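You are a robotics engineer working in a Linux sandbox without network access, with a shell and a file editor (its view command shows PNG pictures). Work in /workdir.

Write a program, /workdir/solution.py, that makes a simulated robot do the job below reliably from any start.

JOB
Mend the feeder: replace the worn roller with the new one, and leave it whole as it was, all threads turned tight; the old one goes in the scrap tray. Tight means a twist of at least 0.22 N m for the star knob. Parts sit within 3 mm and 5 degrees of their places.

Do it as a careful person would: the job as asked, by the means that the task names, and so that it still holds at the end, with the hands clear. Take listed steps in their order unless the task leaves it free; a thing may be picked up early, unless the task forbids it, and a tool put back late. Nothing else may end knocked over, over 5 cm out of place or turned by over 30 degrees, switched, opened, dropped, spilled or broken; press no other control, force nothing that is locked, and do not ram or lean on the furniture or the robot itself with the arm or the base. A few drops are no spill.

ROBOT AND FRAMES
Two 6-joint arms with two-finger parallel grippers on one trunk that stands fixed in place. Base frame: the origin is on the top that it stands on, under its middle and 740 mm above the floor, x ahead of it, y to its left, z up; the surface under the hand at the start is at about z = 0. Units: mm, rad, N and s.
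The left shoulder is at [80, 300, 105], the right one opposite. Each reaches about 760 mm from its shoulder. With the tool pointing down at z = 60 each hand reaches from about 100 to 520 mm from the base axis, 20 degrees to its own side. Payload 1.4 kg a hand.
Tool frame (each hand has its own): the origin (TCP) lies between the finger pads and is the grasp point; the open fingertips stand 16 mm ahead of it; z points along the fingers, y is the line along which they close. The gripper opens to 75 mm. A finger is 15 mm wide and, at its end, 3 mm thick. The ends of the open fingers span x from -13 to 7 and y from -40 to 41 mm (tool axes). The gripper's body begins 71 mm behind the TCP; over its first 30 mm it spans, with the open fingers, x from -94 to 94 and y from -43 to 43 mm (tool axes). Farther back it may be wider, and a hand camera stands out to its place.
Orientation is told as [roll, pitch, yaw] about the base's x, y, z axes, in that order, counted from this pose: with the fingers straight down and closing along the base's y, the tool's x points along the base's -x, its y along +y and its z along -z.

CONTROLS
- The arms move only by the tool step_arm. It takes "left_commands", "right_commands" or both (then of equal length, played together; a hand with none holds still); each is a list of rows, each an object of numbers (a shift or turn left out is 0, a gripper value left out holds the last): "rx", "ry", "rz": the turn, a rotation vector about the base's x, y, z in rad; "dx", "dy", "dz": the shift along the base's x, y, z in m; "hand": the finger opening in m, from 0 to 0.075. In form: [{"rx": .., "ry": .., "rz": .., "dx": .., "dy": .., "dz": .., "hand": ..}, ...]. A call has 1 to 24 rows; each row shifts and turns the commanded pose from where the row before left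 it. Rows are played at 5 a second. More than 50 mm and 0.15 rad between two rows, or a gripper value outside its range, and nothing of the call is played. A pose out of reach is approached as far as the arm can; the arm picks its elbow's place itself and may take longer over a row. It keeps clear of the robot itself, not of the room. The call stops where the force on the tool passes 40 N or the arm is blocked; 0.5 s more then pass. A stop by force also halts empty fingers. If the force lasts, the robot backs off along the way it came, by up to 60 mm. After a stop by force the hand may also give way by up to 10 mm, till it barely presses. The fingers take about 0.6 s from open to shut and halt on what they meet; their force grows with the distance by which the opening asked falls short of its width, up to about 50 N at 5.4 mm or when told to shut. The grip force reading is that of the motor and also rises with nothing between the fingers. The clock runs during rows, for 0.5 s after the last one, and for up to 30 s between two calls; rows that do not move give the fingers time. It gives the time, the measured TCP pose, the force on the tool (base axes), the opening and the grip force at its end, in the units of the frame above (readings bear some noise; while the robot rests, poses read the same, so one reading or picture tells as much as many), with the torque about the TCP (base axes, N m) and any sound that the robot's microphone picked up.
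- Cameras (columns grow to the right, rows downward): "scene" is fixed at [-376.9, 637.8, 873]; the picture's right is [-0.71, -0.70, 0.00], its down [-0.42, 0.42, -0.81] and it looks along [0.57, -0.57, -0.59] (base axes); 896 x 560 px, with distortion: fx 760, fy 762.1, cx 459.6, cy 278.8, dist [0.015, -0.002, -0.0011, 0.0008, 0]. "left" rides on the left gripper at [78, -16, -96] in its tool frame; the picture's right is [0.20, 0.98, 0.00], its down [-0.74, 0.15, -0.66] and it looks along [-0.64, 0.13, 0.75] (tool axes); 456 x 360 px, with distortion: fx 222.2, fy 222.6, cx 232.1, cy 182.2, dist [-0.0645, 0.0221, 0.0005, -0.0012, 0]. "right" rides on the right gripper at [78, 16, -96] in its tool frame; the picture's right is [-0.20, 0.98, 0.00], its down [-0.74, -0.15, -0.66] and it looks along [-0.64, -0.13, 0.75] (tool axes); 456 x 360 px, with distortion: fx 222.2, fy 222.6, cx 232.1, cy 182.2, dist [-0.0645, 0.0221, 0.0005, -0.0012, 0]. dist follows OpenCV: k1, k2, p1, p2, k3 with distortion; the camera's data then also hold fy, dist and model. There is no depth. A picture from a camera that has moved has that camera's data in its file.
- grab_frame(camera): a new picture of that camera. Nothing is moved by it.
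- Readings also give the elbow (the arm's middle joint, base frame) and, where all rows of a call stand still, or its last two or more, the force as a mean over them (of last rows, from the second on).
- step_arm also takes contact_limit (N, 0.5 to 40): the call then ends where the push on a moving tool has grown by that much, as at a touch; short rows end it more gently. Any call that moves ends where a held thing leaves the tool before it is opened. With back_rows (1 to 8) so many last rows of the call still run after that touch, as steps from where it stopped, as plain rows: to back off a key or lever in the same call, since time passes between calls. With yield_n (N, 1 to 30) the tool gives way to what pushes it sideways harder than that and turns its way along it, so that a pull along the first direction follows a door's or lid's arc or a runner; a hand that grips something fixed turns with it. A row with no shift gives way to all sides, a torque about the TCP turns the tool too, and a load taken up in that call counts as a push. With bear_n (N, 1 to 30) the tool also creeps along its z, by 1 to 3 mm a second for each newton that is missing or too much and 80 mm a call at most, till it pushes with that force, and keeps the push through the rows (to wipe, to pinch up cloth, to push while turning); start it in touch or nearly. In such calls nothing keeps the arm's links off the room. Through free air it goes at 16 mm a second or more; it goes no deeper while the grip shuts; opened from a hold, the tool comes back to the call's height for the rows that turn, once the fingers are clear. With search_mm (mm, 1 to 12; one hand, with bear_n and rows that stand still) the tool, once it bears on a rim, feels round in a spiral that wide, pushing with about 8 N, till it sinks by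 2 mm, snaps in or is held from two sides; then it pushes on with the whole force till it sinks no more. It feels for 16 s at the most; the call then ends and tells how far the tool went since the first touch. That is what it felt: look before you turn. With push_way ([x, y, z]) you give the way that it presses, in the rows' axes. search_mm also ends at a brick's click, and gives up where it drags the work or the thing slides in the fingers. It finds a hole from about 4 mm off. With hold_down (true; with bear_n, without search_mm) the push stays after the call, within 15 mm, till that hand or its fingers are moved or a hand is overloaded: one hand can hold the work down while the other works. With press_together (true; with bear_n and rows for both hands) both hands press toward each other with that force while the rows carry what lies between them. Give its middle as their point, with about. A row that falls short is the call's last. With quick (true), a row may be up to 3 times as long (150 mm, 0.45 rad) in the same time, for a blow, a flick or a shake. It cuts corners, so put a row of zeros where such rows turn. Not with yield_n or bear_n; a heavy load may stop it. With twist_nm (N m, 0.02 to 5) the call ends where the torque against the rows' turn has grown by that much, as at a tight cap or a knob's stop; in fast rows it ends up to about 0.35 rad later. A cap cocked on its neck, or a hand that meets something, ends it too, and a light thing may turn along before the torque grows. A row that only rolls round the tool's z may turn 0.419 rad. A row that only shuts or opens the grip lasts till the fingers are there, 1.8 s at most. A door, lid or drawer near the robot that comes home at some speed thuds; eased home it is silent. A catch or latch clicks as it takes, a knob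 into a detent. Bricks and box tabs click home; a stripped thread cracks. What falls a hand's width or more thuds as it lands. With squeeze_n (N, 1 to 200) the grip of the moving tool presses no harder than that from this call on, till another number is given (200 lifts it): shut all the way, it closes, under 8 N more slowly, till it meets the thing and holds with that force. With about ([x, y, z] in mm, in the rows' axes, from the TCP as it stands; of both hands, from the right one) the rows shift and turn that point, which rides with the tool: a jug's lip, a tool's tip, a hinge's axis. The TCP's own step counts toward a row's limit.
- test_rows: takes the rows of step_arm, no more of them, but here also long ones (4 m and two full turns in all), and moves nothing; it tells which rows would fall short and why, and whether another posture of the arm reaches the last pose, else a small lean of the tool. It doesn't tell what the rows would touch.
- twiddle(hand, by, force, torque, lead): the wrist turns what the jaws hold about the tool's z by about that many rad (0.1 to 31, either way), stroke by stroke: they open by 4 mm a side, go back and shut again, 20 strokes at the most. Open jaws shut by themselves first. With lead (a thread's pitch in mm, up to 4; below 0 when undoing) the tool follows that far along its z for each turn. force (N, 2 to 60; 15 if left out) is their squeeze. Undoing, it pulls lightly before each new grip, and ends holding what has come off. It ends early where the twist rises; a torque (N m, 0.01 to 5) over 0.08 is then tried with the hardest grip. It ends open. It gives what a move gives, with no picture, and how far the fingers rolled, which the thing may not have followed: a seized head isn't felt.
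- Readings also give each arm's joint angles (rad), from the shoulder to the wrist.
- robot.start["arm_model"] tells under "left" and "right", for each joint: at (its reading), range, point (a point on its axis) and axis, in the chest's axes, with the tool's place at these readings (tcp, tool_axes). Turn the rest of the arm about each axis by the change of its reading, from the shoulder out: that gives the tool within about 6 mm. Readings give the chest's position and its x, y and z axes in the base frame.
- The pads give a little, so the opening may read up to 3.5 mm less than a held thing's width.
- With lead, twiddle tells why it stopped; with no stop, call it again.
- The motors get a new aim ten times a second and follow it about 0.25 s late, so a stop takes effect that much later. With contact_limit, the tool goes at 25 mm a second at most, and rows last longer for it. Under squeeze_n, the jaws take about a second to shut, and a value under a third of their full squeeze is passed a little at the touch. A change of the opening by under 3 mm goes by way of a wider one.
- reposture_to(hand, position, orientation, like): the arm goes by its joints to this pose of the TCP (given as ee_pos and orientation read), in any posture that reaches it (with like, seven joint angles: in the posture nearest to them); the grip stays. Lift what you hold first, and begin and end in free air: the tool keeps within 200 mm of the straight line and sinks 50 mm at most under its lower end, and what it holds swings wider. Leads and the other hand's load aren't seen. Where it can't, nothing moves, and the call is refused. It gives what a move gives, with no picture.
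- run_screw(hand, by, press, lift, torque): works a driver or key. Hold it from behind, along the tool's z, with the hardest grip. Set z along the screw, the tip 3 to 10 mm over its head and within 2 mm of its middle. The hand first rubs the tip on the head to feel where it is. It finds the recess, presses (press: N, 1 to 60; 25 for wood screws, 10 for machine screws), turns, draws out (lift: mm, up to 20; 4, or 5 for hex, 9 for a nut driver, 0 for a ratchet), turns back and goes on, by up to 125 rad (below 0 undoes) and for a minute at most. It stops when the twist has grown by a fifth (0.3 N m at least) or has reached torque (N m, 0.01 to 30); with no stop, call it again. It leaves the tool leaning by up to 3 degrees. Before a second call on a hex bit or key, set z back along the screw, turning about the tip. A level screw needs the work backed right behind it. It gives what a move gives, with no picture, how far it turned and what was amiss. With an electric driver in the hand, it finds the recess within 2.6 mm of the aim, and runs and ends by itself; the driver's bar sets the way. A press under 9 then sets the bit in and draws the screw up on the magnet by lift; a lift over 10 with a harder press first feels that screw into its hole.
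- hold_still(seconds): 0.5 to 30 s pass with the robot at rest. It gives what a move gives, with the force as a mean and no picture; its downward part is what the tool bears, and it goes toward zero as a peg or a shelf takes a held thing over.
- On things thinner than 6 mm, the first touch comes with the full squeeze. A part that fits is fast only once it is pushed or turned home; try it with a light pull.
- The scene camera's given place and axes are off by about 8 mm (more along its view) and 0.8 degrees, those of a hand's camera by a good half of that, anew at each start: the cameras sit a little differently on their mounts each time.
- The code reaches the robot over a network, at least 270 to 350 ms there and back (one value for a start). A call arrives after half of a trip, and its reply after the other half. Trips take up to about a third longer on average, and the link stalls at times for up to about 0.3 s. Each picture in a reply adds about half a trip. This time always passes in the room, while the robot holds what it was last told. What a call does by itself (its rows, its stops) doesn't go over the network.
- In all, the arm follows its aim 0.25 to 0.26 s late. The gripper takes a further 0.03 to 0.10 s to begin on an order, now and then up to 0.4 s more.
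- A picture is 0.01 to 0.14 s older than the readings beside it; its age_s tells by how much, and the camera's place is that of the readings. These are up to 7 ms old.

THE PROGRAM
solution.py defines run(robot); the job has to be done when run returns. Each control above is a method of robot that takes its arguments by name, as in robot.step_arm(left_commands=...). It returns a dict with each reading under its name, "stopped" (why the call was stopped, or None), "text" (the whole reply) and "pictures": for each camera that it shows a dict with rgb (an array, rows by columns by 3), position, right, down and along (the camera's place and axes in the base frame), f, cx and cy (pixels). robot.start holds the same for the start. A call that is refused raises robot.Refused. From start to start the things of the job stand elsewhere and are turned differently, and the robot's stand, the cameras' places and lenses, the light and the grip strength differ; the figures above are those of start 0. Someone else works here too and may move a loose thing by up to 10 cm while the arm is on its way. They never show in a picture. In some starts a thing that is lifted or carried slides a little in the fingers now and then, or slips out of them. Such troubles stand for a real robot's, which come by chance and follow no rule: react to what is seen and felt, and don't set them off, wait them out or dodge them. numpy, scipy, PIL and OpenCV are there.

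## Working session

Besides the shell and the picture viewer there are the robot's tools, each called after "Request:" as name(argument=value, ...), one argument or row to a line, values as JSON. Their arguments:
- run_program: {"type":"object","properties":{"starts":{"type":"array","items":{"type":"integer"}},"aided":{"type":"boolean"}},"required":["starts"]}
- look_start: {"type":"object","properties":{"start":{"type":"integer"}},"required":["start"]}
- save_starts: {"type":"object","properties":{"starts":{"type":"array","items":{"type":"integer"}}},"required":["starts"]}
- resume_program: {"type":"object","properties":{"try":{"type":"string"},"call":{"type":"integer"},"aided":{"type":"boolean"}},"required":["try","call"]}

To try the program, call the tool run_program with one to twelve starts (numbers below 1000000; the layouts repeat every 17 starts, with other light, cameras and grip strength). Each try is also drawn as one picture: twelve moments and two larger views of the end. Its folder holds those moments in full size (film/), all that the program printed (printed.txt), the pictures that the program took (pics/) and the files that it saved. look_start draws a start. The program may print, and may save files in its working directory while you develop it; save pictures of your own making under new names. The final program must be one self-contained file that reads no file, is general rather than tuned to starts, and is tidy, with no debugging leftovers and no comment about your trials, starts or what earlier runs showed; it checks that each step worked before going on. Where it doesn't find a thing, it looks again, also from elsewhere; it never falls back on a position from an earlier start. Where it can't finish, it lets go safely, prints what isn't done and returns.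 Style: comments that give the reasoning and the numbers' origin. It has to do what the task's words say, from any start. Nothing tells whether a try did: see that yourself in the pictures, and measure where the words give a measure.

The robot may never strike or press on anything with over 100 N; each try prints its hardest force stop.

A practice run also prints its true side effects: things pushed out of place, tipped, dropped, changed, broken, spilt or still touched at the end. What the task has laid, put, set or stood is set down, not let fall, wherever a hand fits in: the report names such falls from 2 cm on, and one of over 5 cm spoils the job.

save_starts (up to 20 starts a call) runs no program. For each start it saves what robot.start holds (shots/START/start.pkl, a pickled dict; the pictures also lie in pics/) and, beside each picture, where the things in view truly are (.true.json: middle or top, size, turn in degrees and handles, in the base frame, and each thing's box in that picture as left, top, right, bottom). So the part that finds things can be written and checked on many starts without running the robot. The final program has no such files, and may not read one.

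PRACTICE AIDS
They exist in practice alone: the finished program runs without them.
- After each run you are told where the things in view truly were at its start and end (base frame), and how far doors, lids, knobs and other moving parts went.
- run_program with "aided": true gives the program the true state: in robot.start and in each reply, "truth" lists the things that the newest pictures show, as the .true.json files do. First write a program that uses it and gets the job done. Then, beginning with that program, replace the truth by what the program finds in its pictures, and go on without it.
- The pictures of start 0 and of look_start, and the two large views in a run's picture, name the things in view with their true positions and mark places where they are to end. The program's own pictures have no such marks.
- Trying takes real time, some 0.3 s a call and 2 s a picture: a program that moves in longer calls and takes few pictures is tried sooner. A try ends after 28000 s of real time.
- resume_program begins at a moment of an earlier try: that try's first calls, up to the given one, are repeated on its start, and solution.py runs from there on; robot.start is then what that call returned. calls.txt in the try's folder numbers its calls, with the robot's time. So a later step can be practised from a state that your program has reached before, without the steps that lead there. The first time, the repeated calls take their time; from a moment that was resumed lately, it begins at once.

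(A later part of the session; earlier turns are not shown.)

```bash
cd /workdir/dev/parts; cat 80_handle.py
```

```text
# ---------------------------------------------------------------- picking and placing

ANY_YAW = np.radians(np.arange(0, 360, 15))
GENTLY = {"contact_limit": 20}      # N; the joints' friction alone reads as up to 15


class Target:
    """Where a part is to rest: the place, the yaws allowed, its tilt about the closing line, and the
    height up to which a shaft guides it."""

    def __init__(self, place, yaws=ANY_YAW, tilt=0.0, guided=0.0):
        self.place, self.yaws, self.tilt, self.guided = place, yaws, tilt, guided

    def poses(self, kind, hold):
        """The part's poses there, when the tool has this pose in the part's frame."""
        turn = upright((0, 0, 0), yaw_of(hold) if self.tilt else 0.0)
        T = pose(rot([0, self.tilt, 0])) @ inv(turn)
        T = shifted(T, -apply(T, kind.skin)[:, 2].min() * UP) if self.tilt else T
        return [upright(self.place, yaw) @ T for yaw in self.yaws]


def seat_of(part):
    return Target(part.seat[:3, 3], [yaw_of(part.seat)] if part.kind is BAR else ANY_YAW, guided=part.entry + 4)


def hold_on(kind, turn, lean, back=0.0):
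    """The tool's pose in a part's frame: turned about the part's axis, leaned, and drawn back."""
    return tool_pose([0, 0, kind.grip_height], turn, lean) @ pose(None, -GRIP_POINT - back * UP)


def opening_for(kind, hold):
    """The part's width between the fingers, and 9 mm on either side."""
    return min(np.ptp(kind.skin @ hold[:3, 1]) + 18, 75)


class Handler(Scout):
    """Plans grips that suit both ends of a move, and carries parts."""

    # -- planning

    def best_pair(self, arm, kind, pairs, heights, guided, ahead):
        """Of (part's pose, hold) pairs, the one within reach and clear of other things at which the
        wrist is rolled the least. The fingers must close on a level line and lean by 47 degrees at most.
        Planning ahead asks for more room, since the grip will not come out just as planned."""
        gap_left, room = (1.5, 0.06) if ahead else (-2.5, 0.025)

        def roll(tool):
            return abs(wrap(yaw_of(tool) - arm.heading(tool[:3, 3])))

        def cost(pair):
            tool = pair[0] @ pair[1]
            return roll(tool) + sum(np.linalg.norm((tool - met)[:2, 3]) < 25 and abs(wrap(yaw_of(tool) - yaw_of(met))) < 0.5
                                    for met in self.bench.met) * np.pi

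        for T, hold in sorted(pairs, key=cost):
            tool = T @ hold
            if (tool[2, 2] < -0.68 and abs(tool[2, 1]) < 0.2 and roll(tool) < 2.0 and arm.distance(T[:3, 3]) < 540
                    and self.bench.clearance(heights, apply(tool, gripper_skin(opening_for(kind, hold)))) > gap_left
                    and all(arm.reaches(shifted(tool, rise * UP), room) for rise in {0, max(guided - T[2, 3], 0)})):
                return T, hold
        return None

    def resting_pose(self, arm, part, hold, target, heights, ahead=False):
        pairs = [(T, hold) for T in target.poses(part.kind, hold)]
        pair = self.best_pair(arm, part.kind, pairs, heights, target.guided, ahead)
        return pair and pair[0]

    def plan(self, part, targets_for, arms, leans=None):
        """An arm and a hold that serve both where the part is and at one of that arm's targets."""
        kind, standing = part.kind, tilt_of(part.T) < 0.3
        # A lean gains height. A part on its side is gripped at a slant and turned up by leaning the other way.
        leans = leans or ((0, 0.09, 0.17, 0.26, 0.35, 0.45) if standing else (0.56, -0.56, 0.785, -0.785, 1.1, 2.356, -2.356))
        poses = [part.T]
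        if not standing and kind is not KNOB:
            poses.append(part.T @ twist_pose(np.r_[0, 0, 0, np.pi, 0, 0], kind.middle))      # its ends are alike
        step = max(kind.period if abs(part.T[2, 2]) > 0.95 else kind.period / 2, ANY_YAW[1])
        guided = part.entry + 4 if part.state == "seated" else 0.0
        arms = sorted(arms, key=lambda arm: arm.distance(part.middle()))
        targets = {arm: targets_for(arm) for arm in arms}
        # A change of hands is worth it where it saves two steps of lean.
        options = sorted([(k + 1.5 * (arm is not self.working), arm, lean, back) for arm in arms
                          for k, lean in enumerate(leans) for back in (0, 3)], key=lambda option: option[0])
        for heights in (self.bench.heights(part, 6), self.bench.heights(part, 3)):
            for _, arm, lean, back in options:
                pairs = [(T, hold_on(kind, turn, lean, back)) for T in poses for turn in np.arange(0, 6.28, step)]
                while pair := self.best_pair(arm, kind, pairs, heights, guided, True):
                    if any(self.resting_pose(arm, part, pair[1], target, heights, True) is not None for target in targets[arm]):
                        part.T = pair[0]
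                        return arm, pair[1]
                    pairs = [other for other in pairs if kind is BAR and other[1] is not pair[1]]
        return None

    def parking(self, part, arms):
        return [Target(place, [yaw, yaw + np.pi] if part.kind is BAR else ANY_YAW)
                for place, yaw in self.bench.spots(part, arms)]

    def fetch(self, part, targets_for, arms=None, leans=None):
        """Gets the part into a hand that can bring it to a target. Where no one grip does that, it is
        first stood up, or turned on its side, or handed over on the bench."""
        arms = arms or self.arms
        for arm in self.arms:
            if arm.held:
                self.park(arm)
        for _ in range(8):
            if part.state == "lost":
                self.search(part)
            standing = tilt_of(part.T) < 0.3
            ways = [lambda arm: self.parking(part, self.arms)] if standing else []
            ways.append(lambda arm: self.parking(part, [arm]))
            if not standing:
                ways.append(lambda arm: [Target(t.place, arm.heading(t.place) + np.array([1.57, -1.57]), tilt)
                                         for t in self.parking(part, [arm])[:3] for tilt in (1.57, -1.57)])
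            plan, way = self.plan(part, targets_for, arms, leans) if standing else None, None
            while not plan and ways:
                way = ways.pop(0)
                plan = self.plan(part, way, self.arms)
            if not plan:
                raise Trouble(f"no hand can get hold of the {part.name}")
            arm, hold = plan
            if not arm.calibrated:
                self.calibrate(arm)      # its reach is known only then
                continue
            self.take(arm, part, hold)
            if way is None:
                return arm
            self.set_down(arm, way(arm))
        raise Trouble(f"no grip on the {part.name} suits where it has to go")

    # -- doing

    def steer(self, arm, goal, within, lever=0.0):
        """Small moves till the tool is at the goal; a turn counts as the way it makes at the lever's end."""
        for _ in range(4):
            shift, turn = gap(arm.true(), goal)
            if np.linalg.norm(shift[:2]) + lever * abs(turn[2]) < within and abs(shift[2]) < 1.5:
                return True
            if not arm.move(goal):
                raise Trouble(f"the {arm.side} hand met something")
        return False

    def lower(self, arm, goal):
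        if not arm.move(goal, **GENTLY):
            self.bench.met.append(goal)
            raise Trouble(f"the {arm.side} hand met something on its way down")

    def close_on(self, arm, part, hold):
        """Shuts the fingers; the pads give, so they read up to 3.5 mm less than the part's width."""
        off = (inv(arm.true()) @ part.T - inv(hold))[:3, 3] * [1, 0, 1]      # the fingers centre it along y
        arm.grip(0)
        width = np.ptp(part.kind.skin @ hold[:3, 1])
        if not -6 < arm.width() - width < 5:
            raise Trouble(f"the fingers closed to {arm.width():.0f} mm on the {part.name}")
        arm.hold(part, shifted(inv(hold), off))

    def take(self, arm, part, hold):
        self.travel(arm, part.T @ hold, opening_for(part.kind, hold))
        for above in (True, False):
            view = self.look(arm)
            if part.state == "loose" and not self.track(part, view, arm):
                raise Trouble(f"the {part.name} is not where it was")
            if above:
                self.lower(arm, shifted(part.T @ hold, 2 * UP))
        self.steer(arm, part.T @ hold, 1.2, part.kind.size[0] / 2)
        rise = part.entry + 5 - part.T[2, 3] if part.state == "seated" else 20
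        self.close_on(arm, part, hold)
        lifted = arm.press(shifted(arm.true(), rise * UP), 15, contact_limit=30)
        self.check_grip(arm)
        if not lifted:
            raise Trouble(f"the {part.name} is stuck")
        self.look(arm)

    def release(self, arm, state):
        """Takes the push off first, or the open hand would spring down."""
        part, hold = arm.held, inv(arm.in_hand)
        self.check_grip(arm)
        arm.press(arm.true())
        arm.grip(opening_for(part.kind, hold))
        arm.held, part.state = None, state

    def carry(self, arm, targets):
        """Goes above the first target that suits the grip; gives it, and the part's pose there."""
        part, hold = arm.held, inv(arm.in_hand)
        for heights in (self.bench.heights(part, margin) for margin in (12, 6, 3, 0)):
            for target in targets:
                T = self.resting_pose(arm, part, hold, target, heights)
                if T is not None and self.bench.route(arm, T @ hold, None):
                    self.travel(arm, T @ hold)
                    return target, T
        raise Trouble(f"the {part.name} cannot be brought to its place with this grip")

    def put(self, arm, T):
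        """Lowers the part to rest at T. The last 5 mm lie beyond it: they allow for errors of height."""
        part = arm.held
        self.lower(arm, shifted(T, 8 * UP) @ inv(arm.in_hand))
        arm.press(shifted(T, -5 * UP) @ inv(arm.in_hand), **GENTLY)
        self.check_grip(arm)
        if part.T[2, 3] > T[2, 3] + 6:
            self.bench.met.append(T @ inv(arm.in_hand))
            raise Trouble(f"the {part.name} does not come down to rest")
        self.release(arm, "loose")
        part.T = shifted(T, (part.T[:3, 3] - T[:3, 3]) * [1, 1, 0])
        self.travel(arm, arm.true())
        self.track(part, self.look(arm), arm)

    def set_down(self, arm, targets):
        part = arm.held
        for _ in range(3):
            target, T = self.carry(arm, targets)
            self.look(arm)
            if self.bench.fits(self.bench.elbow_room(part), part.kind, target.place, yaw_of(T), gap=8):
                return self.put(arm, T)
            targets = [other for other in targets if np.linalg.norm(other.place - target.place) > 60]
        raise Trouble(f"there is no free place for the {part.name}")

    def park(self, arm):
        self.set_down(arm, self.parking(arm.held, [arm]))

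    def line_up(self, arm, T):
        """Holds the part 3 mm over its shaft or stud, till a picture shows it on the axis."""
        part = arm.held
        over = shifted(T, (part.entry + 3 - T[2, 3]) * UP)
        for _ in range(5):
            view = self.look(arm)
            if np.linalg.norm(rotvec(arm.in_hand[:3, :3].T @ arm.taken_as[:3, :3])) > 0.07:
                raise Trouble(f"the {part.name} has turned in the fingers")
            shift, turn = gap(part.T, over)
            miss = np.linalg.norm(shift[:2]) + part.kind.size[0] / 2 * abs(turn[2])
            if view.fixed and miss < 1.2 and abs(shift[2]) < 2:
                break
            self.steer(arm, over @ inv(arm.in_hand), 0.9, part.kind.size[0] / 2)
        arm.anchor()

    def feel_around(self, arm, T):
        """Pushes toward T along a spiral 3 mm wide, twisting a little for the bar's two ends."""
        steps = []
        for k in range(1, 24):
            twist = np.r_[np.sqrt(k / 23) * 3 * np.array([np.cos(0.9 * k), np.sin(0.9 * k), 0]), 0, 0, 0.012 * np.sin(0.55 * k)]
            steps.append((arm.as_read(twist_pose(twist, T[:3, 3]) @ T @ inv(arm.in_hand)), None))
        arm.drive(steps + [(arm.as_read(T @ inv(arm.in_hand)), None)])

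    def push_to(self, arm, T, z, beyond):
        """Pushes the part down its axis to a height, feeling around if it stops short. The arm is a
        spring of 0.8 N/mm, so the way beyond sets the force."""
        goal = shifted(T, (z - beyond - T[2, 3]) * UP)
        arm.press(goal @ inv(arm.in_hand), **GENTLY)
        self.check_grip(arm)
        if arm.held.T[2, 3] > z + 2.5:
            self.feel_around(arm, shifted(T, (max(z - beyond, arm.held.T[2, 3] - 10) - T[2, 3]) * UP))
            arm.press(goal @ inv(arm.in_hand), **GENTLY)
            self.check_grip(arm)
        return arm.held.T[2, 3] <= z + 2.5

    def insert(self, arm):
        """Slides the held part down its shaft or studs onto its seat, and lets go of it there."""
        part = arm.held
        _, T = self.carry(arm, [seat_of(part)])
        for _ in range(3):
            self.line_up(arm, T)
            if self.push_to(arm, T, part.entry - 6, 2) and self.push_to(arm, T, T[2, 3], 6):
                self.look(arm)      # the part may have slid up between the fingers instead
                if abs(part.T[2, 3] - T[2, 3]) < 2.5:
                    self.release(arm, "seated")
                    part.T = T
                    return
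            arm.press(shifted(T, (part.entry + 6 - T[2, 3]) * UP) @ inv(arm.in_hand), 15, contact_limit=30)
        raise Trouble(f"the {part.name} does not go onto its seat")
```

```bash
cd /workdir/dev/parts; cat 85_knob.py 90_job.py
```

```text
# ---------------------------------------------------------------- the star knobs

PITCH, THREAD_TOP = 1.25, 105.0      # M8; a knob takes the thread with its underside at this height
LOBE = np.pi / 3
# Openings (mm): clear of the lobes (38 across); 20 N on the flats between them (32.5 across); full force.
CLEAR, LIGHT, FIRM = 48, 30, 0
FAST, SLOW = np.radians(18), np.radians(7.5)      # a row's turn
TIGHT = 0.36      # N m over the wrist's own friction: the 0.22 that is asked for, and room for the reading's errors


class Winder:
    """Turns a knob on its stud with one hand, stroke by stroke. Yaws count from the arm's heading and
    stay within +-half; over 0 undoes. The hand follows the thread's pitch."""

    def __init__(self, arm, knob, lean, half):
        self.arm, self.knob, self.lean, self.half = arm, knob, lean, half
        self.heading, self.hold = arm.heading(knob.seat[:3, 3]), hold_on(KNOB, 0, lean)

    def knob_at(self, yaw, z):
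        return upright(np.r_[self.knob.seat[:2, 3], z], self.heading + yaw)

    def height(self):
        return self.knob.T[2, 3]

    def yaw(self):
        return wrap(yaw_of(self.arm.true()) - self.heading)

    def feasible(self):
        """The pads put up with 2 degrees of lean in a stroke; a knob that is put on does not."""
        return (self.arm.reaches(self.knob_at(0.45, STUD_TOP + 4) @ self.hold, 0.07) and
                all(self.arm.reaches(self.knob_at(yaw, THREAD_TOP) @ self.hold, spare=0.035)
                    for yaw in np.linspace(-self.half, self.half, 5)))

    def sweep(self, start, end, pace, width, pitch=0.0):
        count = int(np.ceil(abs(end - start) / pace - 0.05))
        return [(self.arm.as_read(self.knob_at(yaw, self.height() + pitch * (yaw - start) / (2 * np.pi)) @ self.hold), width)
                for yaw in np.linspace(start, end, max(count, 1) + 1)[1:]]

    def turned(self, start):
        """Books the turn that the knob has made with the fingers."""
        end = self.yaw()
        self.knob.T = self.knob_at(end, self.height() + PITCH * (end - start) / (2 * np.pi))

    def stroke(self, way, width, pace, **stop):
        """Opens, swings back to the farthest pair of flats, shuts and turns. False if it was stopped."""
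        now, flats = self.yaw(), wrap(yaw_of(self.knob.T) - self.heading)
        start = flats - way * LOBE * np.floor((way * flats + self.half) / LOBE + 0.15)
        back = self.sweep(now, start, np.radians(22.5), CLEAR)
        # The arm trails its rows by 0.25 s: two rows at rest let it arrive, two more let the fingers shut.
        regrip = self.sweep(now, now, pace, CLEAR) + back + back[-1:] * 2 + [(back[-1][0], width)] * 2
        turn = self.sweep(start, way * self.half, pace, width, PITCH)
        if len(regrip + turn) > 24:
            self.arm.drive(regrip, quick=True)
            regrip = []
        done = self.arm.drive(regrip + turn, quick=True, **stop)
        if self.arm.width() < 26:
            raise Trouble(f"the fingers missed the {self.knob.name}")
        self.turned(start)
        return done

    def pulls_off(self):
        """A pull of 16 mm, about 13 N: on the thread the hand rises by 1 or 2 mm, else nearly all the way."""
        before = self.arm.true()
        self.arm.press(shifted(before, 16 * UP), 8)
        if self.arm.true()[2, 3] - before[2, 3] > 5:
            return True
        self.arm.press(before, 16)
        return False

    def twist(self):
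        return self.arm.get("ft_torque")[2]

    def wring(self, goal):
        """Goes on in steps of 5 degrees (about 0.1 N m each) till the twist reads the goal."""
        start = yaw = self.yaw()
        while self.twist() < goal and yaw > max(-self.half - 0.3, start - 0.9):
            yaw -= np.radians(5)
            self.arm.drive(self.sweep(yaw, yaw, SLOW, FIRM) * 3)
        self.turned(start)
        return self.twist() >= goal


class Fitter(Handler):
    """Takes the knobs off and puts them on."""

    def winder(self, knob):
        """The nearest arm that can turn the knob, with the longest stroke and the least lean."""
        for arm in sorted(self.arms, key=lambda arm: arm.distance(knob.seat[:3, 3])):
            for half, lean in [(half, lean) for half in np.radians([90, 60, 30]) for lean in (0, 0.09, 0.17, 0.26, 0.35)]:
                winder = Winder(arm, knob, lean, half)
                if winder.feasible():
                    if arm.calibrated:
                        return winder
                    self.calibrate(arm)      # its reach is known only then
                    return self.winder(knob)
        raise Trouble(f"no hand can turn the {knob.name}")

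    def sight_knob(self, winder):
        """Finds how the lobes stand, and how high the knob is on its stud."""
        arm, knob = winder.arm, winder.knob
        view, others, best = self.look(arm), self.bench.things(knob) + arm.items(), (0.3, knob.T)
        for turn in (0, LOBE / 3, -LOBE / 3):
            trial = Item(knob.name, knob.solids, knob.T @ upright((0, 0, 0), turn))
            fit = refine(view, trial, others, (5, 4, 3, 2), shift=0.5, rise=1.0, turn=0.3)
            best = max(best, (fit.share, trial.T), key=lambda found: found[0])
        knob.T = winder.knob_at(yaw_of(best[1]) - winder.heading, knob.T[2, 3])
        return best[1][2, 3]

    def straddle(self, winder, way):
        """Brings the open fingers down beside the knob, at the start of a stroke."""
        goal = winder.knob_at(-way * (winder.half - 0.3), winder.height()) @ winder.hold
        self.travel(winder.arm, goal, CLEAR + 6)
        self.look(winder.arm)
        self.lower(winder.arm, goal)
        self.sight_knob(winder)
        self.steer(winder.arm, goal, 1.2)

    def wind(self, winder, way, width, pace, **stop):
        done = winder.stroke(way, width, pace, **stop)
        if winder.arm.width() > 33.8:      # the pads lie on the lobes, so the knob's turn is not the hand's
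            self.sight_knob(winder)
        return done

    def unscrew(self, knob):
        """Ends with the knob in the hand. From 0.6 turns before the thread's end each stroke ends in a pull."""
        winder = self.winder(knob)
        arm, per_stroke = winder.arm, PITCH * winder.half / np.pi
        self.straddle(winder, 1)
        self.wind(winder, 1, FIRM, 1.6 * SLOW)
        while winder.height() < THREAD_TOP + 4 * PITCH:
            near_end = winder.height() + per_stroke > THREAD_TOP - 1.0 * PITCH
            self.wind(winder, 1, FIRM if near_end else LIGHT, FAST)
            in_hand = inv(arm.true()) @ knob.T
            if near_end and winder.pulls_off():
                arm.hold(knob, pose(in_hand[:3, :3], inv(winder.hold)[:3, 3]))
                self.look(arm)
                return
        raise Trouble(f"the {knob.name} does not come off")

    def start_thread(self, winder):
        """Sets the held knob on the stud and turns it in under a light push, till a pull cannot lift it."""
        arm, knob = winder.arm, winder.knob
        _, T = self.carry(arm, [self.stud(winder)])
        for attempt in range(3):
            self.line_up(arm, T)
            pushed = shifted(T, (THREAD_TOP - 5 - T[2, 3]) * UP)
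            arm.press(pushed @ inv(arm.in_hand), 3)
            if attempt:
                self.feel_around(arm, pushed)
            start = winder.yaw()
            arm.drive([(arm.as_read(pushed @ upright((0, 0, 0), -turn) @ inv(arm.in_hand)), None)
                       for turn in np.arange(SLOW, start + winder.half + 0.01, SLOW)], twist_nm=0.25)
            self.check_grip(arm)
            if not winder.pulls_off():
                arm.held, knob.state = None, "seated"
                knob.T = winder.knob_at(yaw_of(knob.T) - winder.heading,
                                        THREAD_TOP - 0.4 + PITCH * (winder.yaw() - start) / (2 * np.pi))
                return
            self.travel(arm, T @ inv(arm.in_hand))
        raise Trouble(f"the {knob.name} does not take the thread")

    @staticmethod
    def stud(winder):
        return Target(winder.knob.seat[:3, 3], winder.heading + 0.45 + LOBE * np.arange(6), guided=STUD_TOP + 4)

    def screw_on(self, knob):
        winder = self.winder(knob)
        arm, per_stroke, friction = winder.arm, PITCH * winder.half / np.pi, [0.07]
        if knob.state == "seated":
            self.straddle(winder, -1)
        else:
            self.fetch(knob, lambda arm: [self.stud(winder)], [arm], [winder.lean])
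            self.start_thread(winder)
        while winder.height() > KNOB_SEAT - 3 * PITCH:
            # A fast stroke would overrun the stop on torque, so the last 0.3 turns and more are slow.
            if winder.height() - per_stroke > KNOB_SEAT + 0.3 * PITCH:
                free = self.wind(winder, -1, LIGHT, FAST, twist_nm=0.3)
            else:
                free = self.wind(winder, -1, FIRM, SLOW, twist_nm=0.2)
            if free and winder.twist() < np.median(friction) + 0.2:
                friction.append(winder.twist())
            elif winder.wring(np.median(friction) + TIGHT):
                arm.press(arm.true())
                arm.grip(CLEAR + 6)
                knob.T = shifted(knob.T, max(KNOB_SEAT - winder.height(), 0) * UP)
                if max(winder.height(), self.sight_knob(winder)) < KNOB_SEAT + 2:
                    return
                self.unscrew(knob)
                raise Trouble(f"the {knob.name} jammed before it met the bar")
        raise Trouble(f"the {knob.name} does not get tight")


# ---------------------------------------------------------------- the job

class Job(Fitter):

    def __init__(self, robot):
        super().__init__(robot)
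        self.new, self.tray = Part("new roller", ROLLER, entry=SHAFT_TOP), Part("scrap tray", TRAY)
        self.worn = self.collar = None

    def survey(self):
        """Finds the feeder, its worn roller, the new one, the tray, and the bare bench between them."""
        self.find_feeder()
        bench = self.bench
        arm = min(self.arms, key=lambda arm: arm.distance(bench.frame.T[:3, 3]))
        arm.doubt_feeder(bench.frame.T, 0.06)
        views = self.calibrate(arm)
        shaft = self.worn_shaft(views, arm)
        # The scene camera put the feeder up to 30 mm off. The arm has measured by how much.
        motion, was = arm.shed_error(), bench.frame.T
        bench.set_feeder(motion @ was)
        self.scene_shift = gap(was, bench.frame.T)[0]
        self.collar, self.new.seat = bench.collars[shaft], bench.rollers[shaft].seat
        self.worn = bench.parts[shaft] = Part("worn roller", WORN, self.new.seat, SHAFT_TOP)
        bench.parts += [self.new, self.tray]
        for view in views:
            view.T = motion @ view.T
        views = [(view, gripper_items(view.T @ inv(arm.mount), 75)) for view in views]
        views += [(self.scene(), []), (self.scene(self.first_views["scene"]), [])]
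        for view, hand in views:
            bench.note(view, bench.things() + hand, close=False)
        for part in (self.new, self.tray):
            if not any(self.sighted(part, view, hand) for view, hand in views):
                self.search(part)

    def worn_shaft(self, views, arm):
        """The sound rollers are blue; the worn one is not."""
        blue = [[] for _ in SHAFTS]
        for view in views:
            pixels, _ = cells(view, 2)
            _, seen, pairs = cast(view, self.bench.things() + gripper_items(view.T @ inv(arm.mount), 75), pixels)
            for values, roller in zip(blue, self.bench.rollers):
                values += list(suits(sample(view.colour, pixels[seen == pairs.index((roller, roller.solids[0]))]), "blue"))
        shares = np.array([np.mean(values) if len(values) > 20 else np.nan for values in blue])
        if (shares < 0.3).sum() != 1:
            raise Trouble("the worn roller cannot be told from the others")
        return int(np.nanargmin(shares))

    def holder(self):
        return next((arm for arm in self.arms if arm.held), None)

    def take_off(self, part):
        """Off the feeder and onto a free place of the bench."""
        if part.state == "seated" and part.kind is KNOB:
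            self.unscrew(part)
        elif part.state == "seated":
            self.fetch(part, lambda arm: self.parking(part, [arm]))
        if part.state == "held":
            self.park(self.holder())
        if part.state == "lost":
            self.search(part)

    def in_tray(self, _arm=None):
        """Places on the tray's floor that leave room for the fingers, the middle first."""
        return [Target(apply(self.tray.T, [x, y, TRAY_FLOOR])) for x, y in ((0, 0), (18, 18), (18, -18), (-18, 18), (-18, -18))]

    def scrapped(self):
        return (self.worn.state == self.tray.state == "loose"
                and np.abs(apply(inv(self.tray.T), self.worn.middle())[:2]).max() < 50)

    def scrap(self, part):
        for thing in (self.tray, part):
            if thing.state == "lost":
                self.search(thing)
        if self.scrapped():
            return
        arm = self.fetch(part, self.in_tray)
        for _ in range(4):
            _, T = self.carry(arm, self.in_tray())
            was = self.tray.T
            if self.track(self.tray, self.look(arm), arm):
                self.put(arm, shifted(T, (self.tray.T - was)[:3, 3] * [1, 1, 0]))
                break
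            if self.tray.state == "lost":
                self.search(self.tray)
        if not self.scrapped():
            raise Trouble("the worn roller is not seen in the tray")

    def put_on(self, part):
        if part.kind is KNOB:
            self.screw_on(part)
        elif part.state != "seated":
            self.insert(self.fetch(part, lambda arm: [seat_of(part)]))

    def let_loose(self):
        """After a trouble: notes what has left the fingers, and opens those that are shut on something fixed."""
        for arm in self.arms:
            try:
                if arm.held:
                    self.check_grip(arm)
            except Trouble as trouble:
                print(trouble)
            if not arm.held and arm.width() < 70 and (arm.width() < 5 or arm.get("finger_force") > 5):
                arm.press(arm.true())
                arm.grip(max(arm.width() + 18, CLEAR))

    def see_through(self, step, *parts):
        """Each step goes on from whatever state it finds, so after a trouble it is simply begun again."""
        for tries_left in range(5, -1, -1):
            try:
                return step(*parts)
            except Trouble as trouble:
                print(trouble)
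                self.let_loose()
                if not tries_left:
                    raise

    def withdraw(self):
        """Sets down what is still held and takes the hands away."""
        if self.holder():
            self.see_through(lambda: self.holder() and self.park(self.holder()))
        if self.working:
            self.see_through(self.rest, self.working)

    def steps(self):
        knobs, bar = self.bench.knobs[::-1], self.bench.bar
        steps = [(f"take off the {part.name}", self.take_off, part) for part in knobs + [bar, self.collar]]
        steps.append(("put the worn roller in the scrap tray", self.scrap, self.worn))
        return steps + [(f"put on the {part.name}", self.put_on, part) for part in [self.new, self.collar, bar] + knobs[::-1]]


def run(robot):
    job, left = Job(robot), [("mend the feeder", None, None)]
    try:
        job.survey()
        left = job.steps()
        while left:
            job.see_through(*left[0][1:])
            print("done:", left.pop(0)[0])
    except Trouble as trouble:
        print(f"giving up, as {trouble}; not done:", ", ".join(text for text, _, _ in left))
    try:
        job.withdraw()
    except Trouble as trouble:
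        print("the hands are not clear:", trouble)
```

```bash
cd /workdir/dev; cat wrap.py lib.py ed.py many.sh many2.sh; cat ../solution.py
```

```text
# development wrapper: runs the parts with tracing and logs.  solution.py:  RESUME=None; exec(open('/workdir/dev/wrap.py').read())
import sys,types,glob,time,pickle,builtins,traceback,os
S=types.ModuleType('sol'); sys.modules['sol']=S; G=S.__dict__
for _f in sorted(glob.glob('/workdir/dev/parts/*.py')): exec(compile(open(_f).read(),_f,'exec'),G)
G['time']=time; exec(open('/workdir/dev/spy.py').read(),G)
np=S.np; np.set_printoptions(precision=2,suppress=True,linewidth=200)
KINDS={n:v for n,v in G.items() if isinstance(v,S.Kind)}
SHARED={**KINDS,**{n+'.solids':k.solids for n,k in KINDS.items()},'FRAME':S.FRAME}
class Rec:
    def __init__(s,robot): s.r=robot; s.Refused=robot.Refused; s.start=robot.start; s.n=0; s.t=robot.start.get('t',0); s.log=open('log.pkl','wb'); s.truth=robot.start.get('truth')
    def put(s,**e): pickle.dump(dict(e,n=s.n,t=s.t),s.log); s.log.flush()
    def __getattr__(s,name):
        def f(**k):
            r=getattr(s.r,name)(**k); s.n+=1; s.t=r.get('t',s.t); s.truth=r.get('truth',s.truth)
            s.put(what='call',name=name,args=k,reply={a:b for a,b in r.items() if a!='pictures' or name=='grab_frame'})
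            if r.get('stopped'): G['print']('   STOP',r['stopped'])
            snd=[l for l in r.get('text','').split('\n') if 'sound' in l.lower() or 'heard' in l.lower()]
            if snd: G['print']('   SOUND',snd)
            return r
        return f
def kname(k): return next(n for n,v in KINDS.items() if v is k)
def run(robot):
    rec=Rec(robot); out=open('trace.txt','w')
    def pr(*a):
        line=f'{rec.t:.0f} #{rec.n} '+' '.join(map(str,a)); out.write(line+'\n'); out.flush()
        if not str(a[0]).startswith(' '): builtins.print(line)
    G['print']=pr; SHARED['robot']=rec
    rec.put(what='start',start=robot.start)
    _look=S.Scout.look
    def look(self,arm,rough=False):
        before=arm.true(); v=_look(self,arm,rough); sh,tu=S.gap(before,arm.true())
        rec.put(what='look',side=arm.side,T=v.T,fixed=v.fixed,tool=arm.true(),mount=arm.mount,width=arm.width(),errors=arm.errors,frame=self.bench.frame.T,held=arm.held and arm.held.name,in_hand=arm.in_hand,
                parts=[(p.name,kname(p.kind),p.state,p.T) for p in self.bench.parts])
        pr('     look',arm.side,'fixed' if v.fixed else 'NOT FIXED','%.2f/%d'%G.get('last_fit',(0,0)),'moved',sh.round(1),np.degrees(tu).round(1),
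           *(['held %.2f'%getattr(v,'held_share',-1),S.twist_of(arm.in_hand@S.inv(arm.taken_as),S.GRIP_POINT)*[1,1,1,57,57,57]] if arm.held else []))
        return v
    S.Scout.look=look
    _align=S.align
    def align(*a,**k):
        f=_align(*a,**k)
        if k.get('camera'): G['last_fit']=(f.share,f.count)
        return f
    G['align']=align
    ids={id(v):n for n,v in SHARED.items()}
    class Pk(pickle.Pickler):
        def persistent_id(s,o): return ids.get(id(o))
    class Un(pickle.Unpickler):
        def persistent_load(s,n): return SHARED[n]
    _see=S.Job.see_through
    def see(self,step,*parts):
        if step.__name__ in('take_off','scrap','put_on'):
            if id(self.first_views) not in ids: pickle.dump(self.first_views,open('first.pkl','wb')); ids[id(self.first_views)]='first'
            k=[s[1:] for s in _steps(self)].index((step,*parts)); Pk(open(f'state_{rec.n}.pkl','wb')).dump((k,self.__dict__)); pr('  STATE',k,'call',rec.n)
        return _see(self,step,*parts)
    _steps=S.Job.steps; S.Job.see_through=see
    if RESUME:
        SHARED['first']=pickle.load(open(os.path.dirname(RESUME)+'/first.pkl','rb'))
        k,d=Un(open(RESUME,'rb')).load()
        S.Job.__init__=lambda self,robot: self.__dict__.update(d); S.Job.survey=lambda self:None; S.Job.steps=lambda self:_steps(self)[k:STOP]
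    t=time.time()
    try: S.run(rec)
    except Exception: pr(traceback.format_exc())
    pr('END real %.0f cpu %.0f'%(time.time()-t,time.process_time()))
import glob,time,pickle,json,sys
sys.path.insert(0,'/workdir/dev')
for _f in sorted(glob.glob('/workdir/dev/parts/*.py')): exec(compile(open(_f).read(),_f,'exec'))
from mont import *
np.set_printoptions(precision=2,suppress=True,linewidth=200)
_bench={}
def mkview(pic,key=None):
    v=View(pic); raw=log_colour(v.rgb); b=bench_colour(v,raw)
    if b is None: b=_bench[key]
    _bench[key]=b; v.colour=(raw-b).astype(np.float32); v.bench=b; return v
def thing(truth,name,near=None):
    c=[t for t in truth if t['name']==name and 'centre' in t]
    if near is not None: c.sort(key=lambda t:np.linalg.norm(np.array(t['centre'])[:2]-np.array(near)[:2]))
    return c[0] if c else None
def draw(v,targets,items,k=1,gamma=0.7):
    a=cv2.resize((255*(v.rgb/255.)**gamma).astype('uint8'),None,fx=k,fy=k,interpolation=cv2.INTER_CUBIC)
    e=visible_edges(v,targets,items,2.5) if targets else None
    if e is not None:
        off,found=find_edges(v,e[1],e[2],e[3],2)
        for u,g in zip(e[1],found&(np.abs(off)<1)): cv2.circle(a,tuple(((u+0.5)*k-0.5).round().astype(int).tolist()),0 if k<3 else 1,(0,255,0) if g else (255,0,0),-1)
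    return a
LAY={0:((370,-50),(387,272),(395,-341)),1:((370,50),(203,98),(246,-147)),2:((370,300),(324,503),(226,122)),3:((270,300),(126,509),(193,38)),4:((320,250),(202,508),(166,39)),5:((370,50),(357,286),(206,-167)),6:((370,250),(350,496),(300,-91)),7:((370,50),(242,107),(255,-141)),8:((320,300),(211,426),(223,20)),9:((320,300),(134,441),(155,48)),10:((370,50),(354,341),(209,-226)),11:((320,200),(255,461),(275,-47)),12:((320,250),(201,410),(319,-23)),13:((370,150),(215,49),(223,-136)),14:((370,50),(273,200),(416,-234)),15:((370,150),(196,204),(293,-160)),16:((370,200),(230,330),(264,-119))}
def load(run):
    f=open(f'/workdir/runs/{run}/log.pkl','rb'); L=[]
    try:
        while True: L.append(pickle.load(f))
    except EOFError: pass
    pic=None
    for e in L:
        if e['what']=='call' and e['name']=='grab_frame': pic=e['reply']['pictures']; tr=e['reply'].get('truth')
        if e['what']=='look': e['pic']=pic[e['side']]; e['truth']=tr
    return L
def look_at(L,n):
    e=[e for e in L if e['what']=='look' and e['n']==n][0]; v=mkview(e['pic'],e['side']); v.T=e['T']
    items=[Item('feeder',FRAME,e['frame'])]+[Item('held' if st=='held' else nm,globals()[k].solids,T) for nm,k,st,T in e['parts'] if st!='lost']
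    return e,v,items,gripper_items(e['tool'],e['width'])
def calls(L,a,b):
    for e in L:
        if e['what']=='call' and a<=e['n']<=b and e['name']=='step_arm':
            k=e['args']; h='left' if 'left_commands' in k else 'right'; rows=k[h+'_commands']; r=e['reply']
            print(e['n'],h,len(rows),{x:y for x,y in k.items() if 'comm' not in x},'d',np.round([1000*sum(w.get(x,0) for w in rows) for x in('dx','dy','dz')],1),'rz%.0f'%np.degrees(sum(w.get('rz',0) for w in rows)),
                  '->',r[h+'_ee_pos'],np.degrees(r[h+'_orientation']).round(1),'F',r[h+'_contact_force'],'M',r[h+'_ft_torque'],'w',r[h+'_width'],(r['stopped'] or '')[:40])
P='/workdir/dev/parts/'
import glob
def sub(f,a,b):
    f=glob.glob(P+f+'*.py')[0]; s=open(f).read(); assert s.count(a)==1,(f,a,s.count(a)); open(f,'w').write(s.replace(a,b))
def between(f,a,z,b):
    "replaces from a up to (not including) z"
    f=glob.glob(P+f+'*.py')[0]; s=open(f).read(); assert s.count(a)==1,(f,a,s.count(a)); i=s.index(a); j=s.index(z,i+1) if z else len(s); open(f,'w').write(s[:i]+b+s[j:])
#!/bin/bash
# many.sh "layouts" seed troubles pitch
for l in $1; do echo "$l $2 ${3:-n}${4:+ $4}"; done | xargs -P2 -L1 sh -c 'python3 /workdir/dev/mock.py "$@" > /tmp/mock_$1.txt 2>&1' _
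for l in $1; do tail -n ${N:-8} /tmp/mock_$l.txt | cut -c1-220; done
#!/bin/bash
# many2.sh tag "layouts" seed troubles pitch : one core, logs in /tmp/mk/tag_N.txt
for l in $2; do V=1 nice -n 15 python3 /workdir/dev/mock.py $l $3 ${4:-n} $5 > /tmp/mk/$1_$l.txt 2>&1; done
RESUME, STOP = None, None
exec(open('/workdir/dev/wrap.py').read())
```

```bash
cd /workdir/dev; cat mock.py
```

```text
# usage: mock.py layout seed [troubles: m(ove) s(lide) d(rop)] [pitch deg]
import os
os.environ['OMP_NUM_THREADS']=os.environ['OPENBLAS_NUM_THREADS']='1'
exec(open('/workdir/dev/lib.py').read())
cv2.setNumThreads(1)
COL=dict(bench=0,green=-.35,blue=-.5,red=-.4,black=-1.4,alu=.2,steel=-.3,white=.3,worn=-.5,brass=-.3)
def rgb_of(m):
    a,b=np.array(MATERIALS[m][2:4])+[0.2,-0.26]; g=4.95+COL[m]-(a+b)/3
    return np.exp([g+a,g,g+b])-8
def mockfingers(T,w,mir):
    it=[Item('hand',[block([-85,-60,-95],[10,60,-66],'black')],T)]
    for s in (-1,1): it.append(Item('hand',MF[(s,mir)],T@pose(None,[0,s*w/2,0])))
    return it
MF={}
for mir in (0,1):
  for s in (-1,1):
    L=FINGER_LINES[-s if mir else s]*[1,-1 if mir else 1,1]
    MF[(s,mir)]=[Solid([L[1],L[2],L[3],L[4],[6,0,-12.5],[-32,s*1.2,-12.5]],'black'),Solid([L[0],L[1],[6,0,-12.5],[-32,s*1.2,-12.5],L[5],[6,s*2,-60],[-59,s*20,-50]],'black')]
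class Obj(Item):
    def __init__(s,name,kind,T): super().__init__(name,kind.solids,T); s.kind=kind; s.turns=None; s.on=None
class MArm: pass
class Mock:
    class Refused(Exception): pass
    def __init__(s,lay,seed,tr='',pitch=None):
        s.rng=rng=np.random.default_rng(seed*100+lay); s.st=st=pickle.load(open(f'/workdir/shots/{lay}/start.pkl','rb')); s.t=0; s.calls=0; s.pics=0; s.tr=tr; s.said=set(); s.mock_time=0
        f,n,t=LAY[lay]; s.F=F=upright([*f,0]); s.frame=Item('frame',FRAME,F)
        s.objs=[Obj('worn' if i==1 else 'roller',WORN if i==1 else ROLLER,F@q) for i,q in enumerate(ROLLER_SEATS)]+[Obj('collar%d'%i,COLLAR,F@q) for i,q in enumerate(COLLAR_SEATS)]+[Obj('bar',BAR,F@BAR_SEATS[0])]+[Obj('knob%d'%i,KNOB,F@q@upright([0,0,0],rng.uniform(0,1))) for i,q in enumerate(KNOB_SEATS)]
        for o in s.objs:
            o.on=o.T[:2,3].copy()
            if o.kind is KNOB: o.turns=-0.04
        s.objs+=[Obj('new',ROLLER,upright([*n,0])),Obj('tray',TRAY,upright([*t,0],rng.uniform(0,6)))]
        d=rng.uniform(72,170); s.leaf=Item('leaflet',[Solid([[x,y,z] for y in(-210,210) for x,z in((d,0),(d+140,265),(d+190,0))],'white')],F)
        s.feet=Item('feet',[rod(45,0,90,'black',(60,y),sides=12) for y in(-300,300)]+[rod(45,0,45,'steel',(0,0),sides=12)],np.eye(4))
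        s.arms={}
        class L: reading=st
        for h in('left','right'):
            a=MArm(); m=Arm(L,h); a.m=m; a.h=h
            e=rng.normal(size=len(m.SPREAD))*np.array([.003,.03,.03,.05,2,2,1,.01,.01]+[.6]*3+[.003]*3+[.004]*3+[0]*6)
            if pitch is not None: e[1]=np.radians(pitch)
            m.errors=e; a.cmd=m.read(); a.q=m.joints(); a.qf=a.q.copy(); a.read=m.read(); a.true=m.as_true(a.read,a.q); a.w=a.wc=75.; a.held=None; a.force=np.zeros(3); a.mz=0
            a.mount=twist_pose(np.r_[rng.normal(size=3)*2.5,rng.normal(size=3)*.003],m.mount[:3,3])@m.mount; s.arms[h]=a
        g=View(st['pictures']['scene']).given; s.scene=twist_pose(np.r_[rng.normal(size=3)*5,rng.normal(size=3)*.008],g[:3,3])@g
        s.rays={c:unit(View(p).rays(cells(View(p),1)[0])).astype(np.float32) for c,p in st['pictures'].items()}
        s.start=s.reading(); s.start['arm_model']=st['arm_model']; s.start['chest position']=st['chest position']; s.start['pictures']={c:s.picture(c) for c in s.rays}
        s.move_left=2 if 'm' in tr else 0; s.drop_at=rng.integers(1,11) if 'd' in tr else -1; s.lifts=0
    def say(s,*a):
        k=' '.join(map(str,a[:3]))
        if k not in s.said: s.said.add(k); print('   MOCK t=%.0f'%s.t,*a)
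    def picture(s,c):
        t0=time.time(); p=dict(s.st['pictures'][c]); items=[s.frame,s.leaf,s.feet]+s.objs
        if c=='scene': T=s.scene
        else:
            a=s.arms[c]; T=a.true@a.mount; g=a.read@a.m.mount; p.update(position=g[:3,3],right=g[:3,0],down=g[:3,1],along=g[:3,2])
        for a in s.arms.values(): items=items+mockfingers(a.true,a.w,a.h=='right')
        v=View(p); v.T=T; H,W=v.height,v.width; rays=(s.rays[c]@T[:3,:3].T.astype(np.float32)).reshape(H,W,3); o=T[:3,3]
        depth=np.where(rays[...,2]<-.05,-o[2]/np.minimum(rays[...,2],-.05),1e5); im=np.where((depth<2500)[...,None],rgb_of('bench'),rgb_of('steel')).astype(np.float32)
        for it in items:
            lo=apply(inv(it.T),o); M=inv(T)@it.T
            for so in it.solids:
                L=apply(M,so.points)
                if L[:,2].max()<5: continue
                if L[:,2].min()<5: x0,y0,x1,y1=0,0,W,H
                else:
                    px=L[:,:2]/L[:,2:]*v.K[0,0]+v.K[:2,2]; m=3+0.09*np.abs(px-v.K[:2,2]).max()*(c!='scene')+(c=='scene')*3; x0,y0=np.clip(px.min(0)-m,0,[W,H]).astype(int); x1,y1=np.clip(px.max(0)+m+1,0,[W,H]).astype(int)
                if x1<=x0 or y1<=y0: continue
                d=so.hit(lo,rays[y0:y1,x0:x1].reshape(-1,3)@it.T[:3,:3]).reshape(y1-y0,x1-x0); m=d<depth[y0:y1,x0:x1]
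                depth[y0:y1,x0:x1][m]=d[m]; im[y0:y1,x0:x1][m]=rgb_of(so.material)
        im=cv2.GaussianBlur(im,(0,0),0.7); im+=s.rng.standard_normal(im.shape,dtype=np.float32)*1.5; p['rgb']=np.clip(im,0,255).astype(np.uint8); s.pics+=1; s.mock_time+=time.time()-t0
        return p
    def grab_frame(s,camera): s.t+=0.55; s.calls+=1; return dict(stopped=None,text='',pictures={camera:s.picture(camera)})
    def reading(s,stopped=None,text=''):
        r=dict(t=round(s.t,1),stopped=stopped,text=text)
        for h,a in s.arms.items():
            q=np.zeros(7); q[a.m.chain.used]=a.q
            r.update({h+'_ee_pos':a.read[:3,3].round(1),h+'_orientation':Rotation.from_matrix(a.read[:3,:3]@TOOL_DOWN).as_euler('xyz').round(3),h+'_width':round(a.w,1),h+'_finger_force':min(50,9*max(a.w-a.wc,0)),h+'_joint angles':q.round(3),h+'_contact_force':a.force,h+'_ft_torque':[0,0,a.mz+0.07+s.rng.normal()*.03]})
        return r
    def support(s,o,T):
        "lowest allowed underside height for o at T, and its axis if guided"
        if tilt_of(T)<0.2 and o.kind is not TRAY:
            pins=STUDS if o.kind is KNOB else (0,) if o.kind is BAR else SHAFTS
            for y in pins:
                c=apply(s.F,[0,y,0])[:2]; e=np.linalg.norm(T[:2,3]-c)+(115*abs(wrap(yaw_of(T)-yaw_of(s.F)-np.pi/2,np.pi)) if o.kind is BAR else 0)
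                if e<12 or o.on is not None and np.allclose(o.on,c):
                    top=108 if o.kind in(KNOB,BAR) else 95.5
                    if (o.on is not None or e<1.5 and tilt_of(T)<.05):
                        z=105 if o.kind is KNOB else 83 if o.kind is BAR else max([22]+[p.T[2,3]+p.kind.size[2]-.4*(p.kind is not COLLAR) for p in s.objs if p is not o and p.kind in(ROLLER,WORN,COLLAR) and p.on is not None and np.allclose(p.on,c) and p.T[2,3]<T[2,3]+8])
                        return z,c,top
                    return top,None,top
        tr=s.objs[-1]; z=4 if np.abs(apply(inv(tr.T),T[:3,3])[:2]).max()<65 else 0
        return z+T[2,3]-apply(T,o.kind.skin)[:,2].min(),None,0
    def settle(s,a):
        m=a.m; q=m.chain.solve(a.cmd,a.q)
        if m.chain.room(q)<0: return False
        a.qf=np.clip(a.qf,q-m.PLAY*1.1,q+m.PLAY*1.1); free=m.chain.forward(a.qf)[0]; T=m.as_true(free,a.qf); T0=T.copy(); o=a.held; a.mz=0
        if o is not None:
            P=T@a.rel
            if o.turns is not None:
                d=wrap(yaw_of(P)-yaw_of(o.T)); nt=o.turns+d/2/np.pi; back=0
                if nt<0 and d<=2e-3: a.mz=-nt*360*0.022
                o.turns=nt; a.on_turn=d; o.T=upright([*o.on,97+1.25*max(nt,0)+0.4*(nt>1)],yaw_of(P)); T=shifted(T,o.T[:3,3]-P[:3,3])
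                if nt>6.03: o.turns=None; o.free_yaw=0
                if a.mz>0.9: s.say('overtight',o.name,a.mz)
            else:
                z,c,top=s.support(o,P)
                if P[2,3]<z: T=shifted(T,(z-P[2,3])*UP)
                zz=max(z,P[2,3])
                if c is not None and zz<top: o.on=c; T=shifted(T,np.r_[c-P[:2,3],0]*max(0,1-0.5/max(np.linalg.norm(c-P[:2,3]),1e-6)))
                else: o.on=None
                d=wrap(yaw_of(T@a.rel)-yaw_of(o.T)); o.T=T@a.rel
                if o.kind is KNOB and o.on is not None and zz<=105.05 and d<0:
                    o.free_yaw=getattr(o,'free_yaw',0)+d
                    if o.free_yaw<-.4: o.turns=6.0; o.free_yaw=0
        low=apply(T,np.vstack([MF[(k,a.h=='right')][0].points+[0,k*a.w/2,0] for k in(-1,1)]))[:,2].min()
        if low<0: T=shifted(T,-low*UP); s.say('tips','on','bench',round(low,1))
        if o is not None and o.turns is None: o.T=T@a.rel
        a.true=T; a.force=(T-T0)[:3,3]*.8; a.read=shifted(free,(T-T0)[:3,3]); a.q=m.chain.solve(a.read,a.qf)
        if a.q is None: a.q=a.qf
        return True
    def collide(s,a):
        pts=[('hand',apply(a.true,gripper_skin(a.w)))]
        if a.held is not None and a.held.on is None: pts.append((a.held.name,apply(a.held.T,a.held.kind.skin)))
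        if pts[0][1][:,2].min()<-3: s.say('COLLISION','hand','bench',pts[0][1][:,2].min().round(1))
        for nm,P in pts:
            lo,hi=P.min(0),P.max(0)
            for it in [s.frame,s.leaf,s.feet]+s.objs:
                if it is a.held: continue
                L=None
                for so in it.solids:
                    c=apply(it.T,so.middle)
                    if np.linalg.norm(np.maximum(np.maximum(lo-c,c-hi),0))>so.radius: continue
                    if L is None: L=apply(inv(it.T),P)
                    n=L[np.linalg.norm(L-so.middle,axis=1)<so.radius]
                    if len(n) and (pen:=-(n@so.planes[:,:3].T+so.planes[:,3]).max(1).min())>2.2: s.say('COLLISION',nm,it.name,round(pen,1),a.true[:3,3])
    def fingers(s,a):
        if a.held is not None and a.wc>a.w+1:
            o=a.held; a.held=None; s.release(o)
        if a.held is None:
            if a.wc<a.w:
                for o in s.objs:
                    L=apply(inv(a.true)@o.T,o.kind.skin); c=apply(inv(a.true)@o.T,o.kind.middle)
                    if abs(c[0])<14 and abs(c[1])<12 and -12<c[2]<28 and np.ptp(L[:,1])>a.wc:
                        w=np.ptp(L[:,1]); 
                        if o.kind is KNOB and tilt_of(o.T)<.2:
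                            d=wrap(yaw_of(a.true)-yaw_of(o.T),np.pi/3)
                            if abs(d)<.2:
                                o.T=o.T@upright([0,0,0],d); w=32.6
                                if o.turns is not None: o.turns+=d/2/np.pi
                        if o.kind is BAR: o.T=o.T@upright([0,0,0],wrap(yaw_of(a.true)-yaw_of(o.T),np.pi)); w=32
                        if np.hypot(c[0],c[1])>3.5 and tilt_of(o.T)<.2 and tilt_of(a.true@pose(TOOL_DOWN))<.1: s.say('grip off',o.name,c)
                        a.held=o; a.rel=shifted(inv(a.true)@o.T,[0,-c[1],0]); a.w=w-.4; a.z0=a.true[2,3]; a.counted=False; return
            a.w=max(a.wc,0)
    def release(s,o,drop=False):
        if o.turns is not None: return
        T=o.T; t=tilt_of(T)
        if o.on is None:
            rests=o.kind.rests+([r@twist_pose(np.r_[0,0,0,np.pi,0,0],o.kind.middle) for r in o.kind.rests[:1]] if o.kind is not KNOB else [])
            r=min(rests,key=lambda r:abs(tilt_of(r)-t)); c=apply(T,o.kind.middle); low=apply(T,o.kind.skin)[:,2].min()
            yaw=yaw_of(T) if tilt_of(r)<.1 else np.arctan2(T[1,2],T[0,2])+np.pi/2
            if drop:
                r=o.kind.rests[s.rng.integers(len(o.kind.rests))]; yaw+=s.rng.normal()*(.2 if o.kind is BAR else 2)
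                for k in range(999):
                    c2=c+np.r_[s.rng.normal(size=2)*(30+k),0]; P=apply(upright(c2*[1,1,0],yaw)@r,o.kind.skin); l=apply(inv(s.F),P)
                    if not((l[:,0]>-70)&(abs(l[:,1])<165)).any() and l[:,0].max()<40 and all(np.linalg.norm((P-p.T[:3,3])[:,:2],axis=1).min()>p.kind.size[0]*.7+15 for p in s.objs if p is not o and p.on is None): break
                c=c2
            elif low>8: s.say('FALL',o.name,low)
            T=upright(c*[1,1,0],yaw)@r
        else: T=upright(T[:3,3],yaw_of(T))
        o.T=shifted(T,(s.support(o,T)[0]-T[2,3])*UP)
    def trouble(s,a):
        o=a.held
        if o is not None and o.turns is None and o.on is None and a.true[2,3]>a.z0+12:
            if not a.counted: a.counted=True; s.lifts+=1
            if s.lifts==s.drop_at and s.rng.random()<.15: a.held=None; a.w=a.wc; s.drop_at=-1; s.release(o,True); print('   MOCK drop',o.name,o.T[:3,3],np.degrees(tilt_of(o.T))); return True
            if 's' in s.tr and s.rng.random()<.012:
                tw=np.r_[s.rng.normal()*2,0,abs(s.rng.normal())*2,0,s.rng.normal()*.06,0]; a.rel=twist_pose(tw,GRIP_POINT)@a.rel; print('   MOCK slide',o.name,tw)
        if s.move_left and s.t>60:
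            for o in s.objs:
                if o.on is None and all(b.held is not o for b in s.arms.values()) and 90<np.linalg.norm((a.true-o.T)[:2,3])<130 and s.rng.random()<.02 and not(o.name in('tray','worn') and s.objs[1].on is None and s.objs[1] is not a.held):
                    for k in range(99):
                        d=np.r_[s.rng.uniform(-70,70,2),0]; P=apply(o.T,o.kind.skin)+d; l=apply(inv(s.F),P)
                        if not((l[:,0]>-70)&(abs(l[:,1])<165)).any() and l[:,0].max()<40 and all(np.linalg.norm((P[:,None]-apply(p.T,p.kind.skin)[::7])[...,:2],axis=2).min()>25 for p in s.objs if p is not o and p.on is None): o.T=shifted(o.T,d); s.move_left-=1; print('   MOCK moved',o.name,d); return
    def step_arm(s,left_commands=None,right_commands=None,quick=False,contact_limit=None,twist_nm=None):
        t0=time.time(); s.calls+=1; s.t+=.85; a=s.arms['left' if left_commands else 'right']; rows=left_commands or right_commands; k=3 if quick else 1; stop=None; text=''
        assert 1<=len(rows)<=24
        f0=np.linalg.norm(a.force); m0=a.mz
        for r in rows:
            d=np.array([r.get(x,0) for x in('dx','dy','dz')])*1000; w=np.array([r.get(x,0) for x in('rx','ry','rz')])
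            assert np.linalg.norm(d)<=50*k and np.linalg.norm(w)<=.15*k and 0<=r.get('hand',0)<=.075
            s.t+=max(.2,np.linalg.norm(d)/25 if contact_limit else 0)+(.4 if len(rows)==1 and 'hand' in r else 0)
            if 'hand' in r: a.wc=r['hand']*1000; s.fingers(a)
            a.cmd=pose(rot(w)@a.cmd[:3,:3],a.cmd[:3,3]+d)
            if not s.settle(a): text='out of reach'; s.say('OUT','of','reach',a.cmd[:3,3])
            s.collide(a)
            if s.trouble(a): stop='thing left'
            f=np.linalg.norm(a.force)
            if f>40 or contact_limit and f-f0>contact_limit: stop='force'; print('   MOCK force stop',a.force,a.true[:3,3])
            if twist_nm and a.mz-m0>twist_nm: stop='twist'; a.cmd=pose(rot((a.mz/0.022/57.3)*UP)@a.read[:3,:3],a.read[:3,3]); s.settle(a); break
            if stop or text: a.cmd=a.read; s.settle(a); break
        s.mock_time+=time.time()-t0
        return s.reading(stop,text)
    def verdict(s):
        o={p.name:p for p in s.objs}; bad=[]
        for n,seat in (('new',ROLLER_SEATS[1]),('collar1',COLLAR_SEATS[1]),('bar',BAR_SEATS[0]),('knob0',KNOB_SEATS[0]),('knob1',KNOB_SEATS[1])):
            if np.linalg.norm((o[n].T-s.F@seat)[:3,3])>2: bad.append(n)
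        if o['bar'].T[:3,0]@(s.F@BAR_SEATS[0])[:3,0]<0: bad.append('bar turned')
        if np.abs(apply(inv(o['tray'].T),o['worn'].T[:3,3])[:2]).max()>45: bad.append('worn')
        tq=[round(-(o[k].turns or 0)*360*.022,2) for k in('knob0','knob1')]
        return ('FAIL',bad) if bad or min(tq)<.22 else 'OK',tq
if __name__=='__main__':
    A=sys.argv; m=Mock(int(A[1]),int(A[2]),A[3] if len(A)>3 else '',float(A[4]) if len(A)>4 else None); t=time.time()
    if os.environ.get('V'): exec(open('/workdir/dev/spy.py').read())
    _p=print
    def print(*a):
        if not(a and a[0]=='done:') or os.environ.get('V'): _p('%.0f'%m.t,*a,flush=True)
    run(m); _p('RESULT',A[1:],m.verdict(),'sim %.0f calls %d pics %d cpu %.0f (mock %.0f)'%(m.t,m.calls,m.pics,time.time()-t-m.mock_time,m.mock_time))
```

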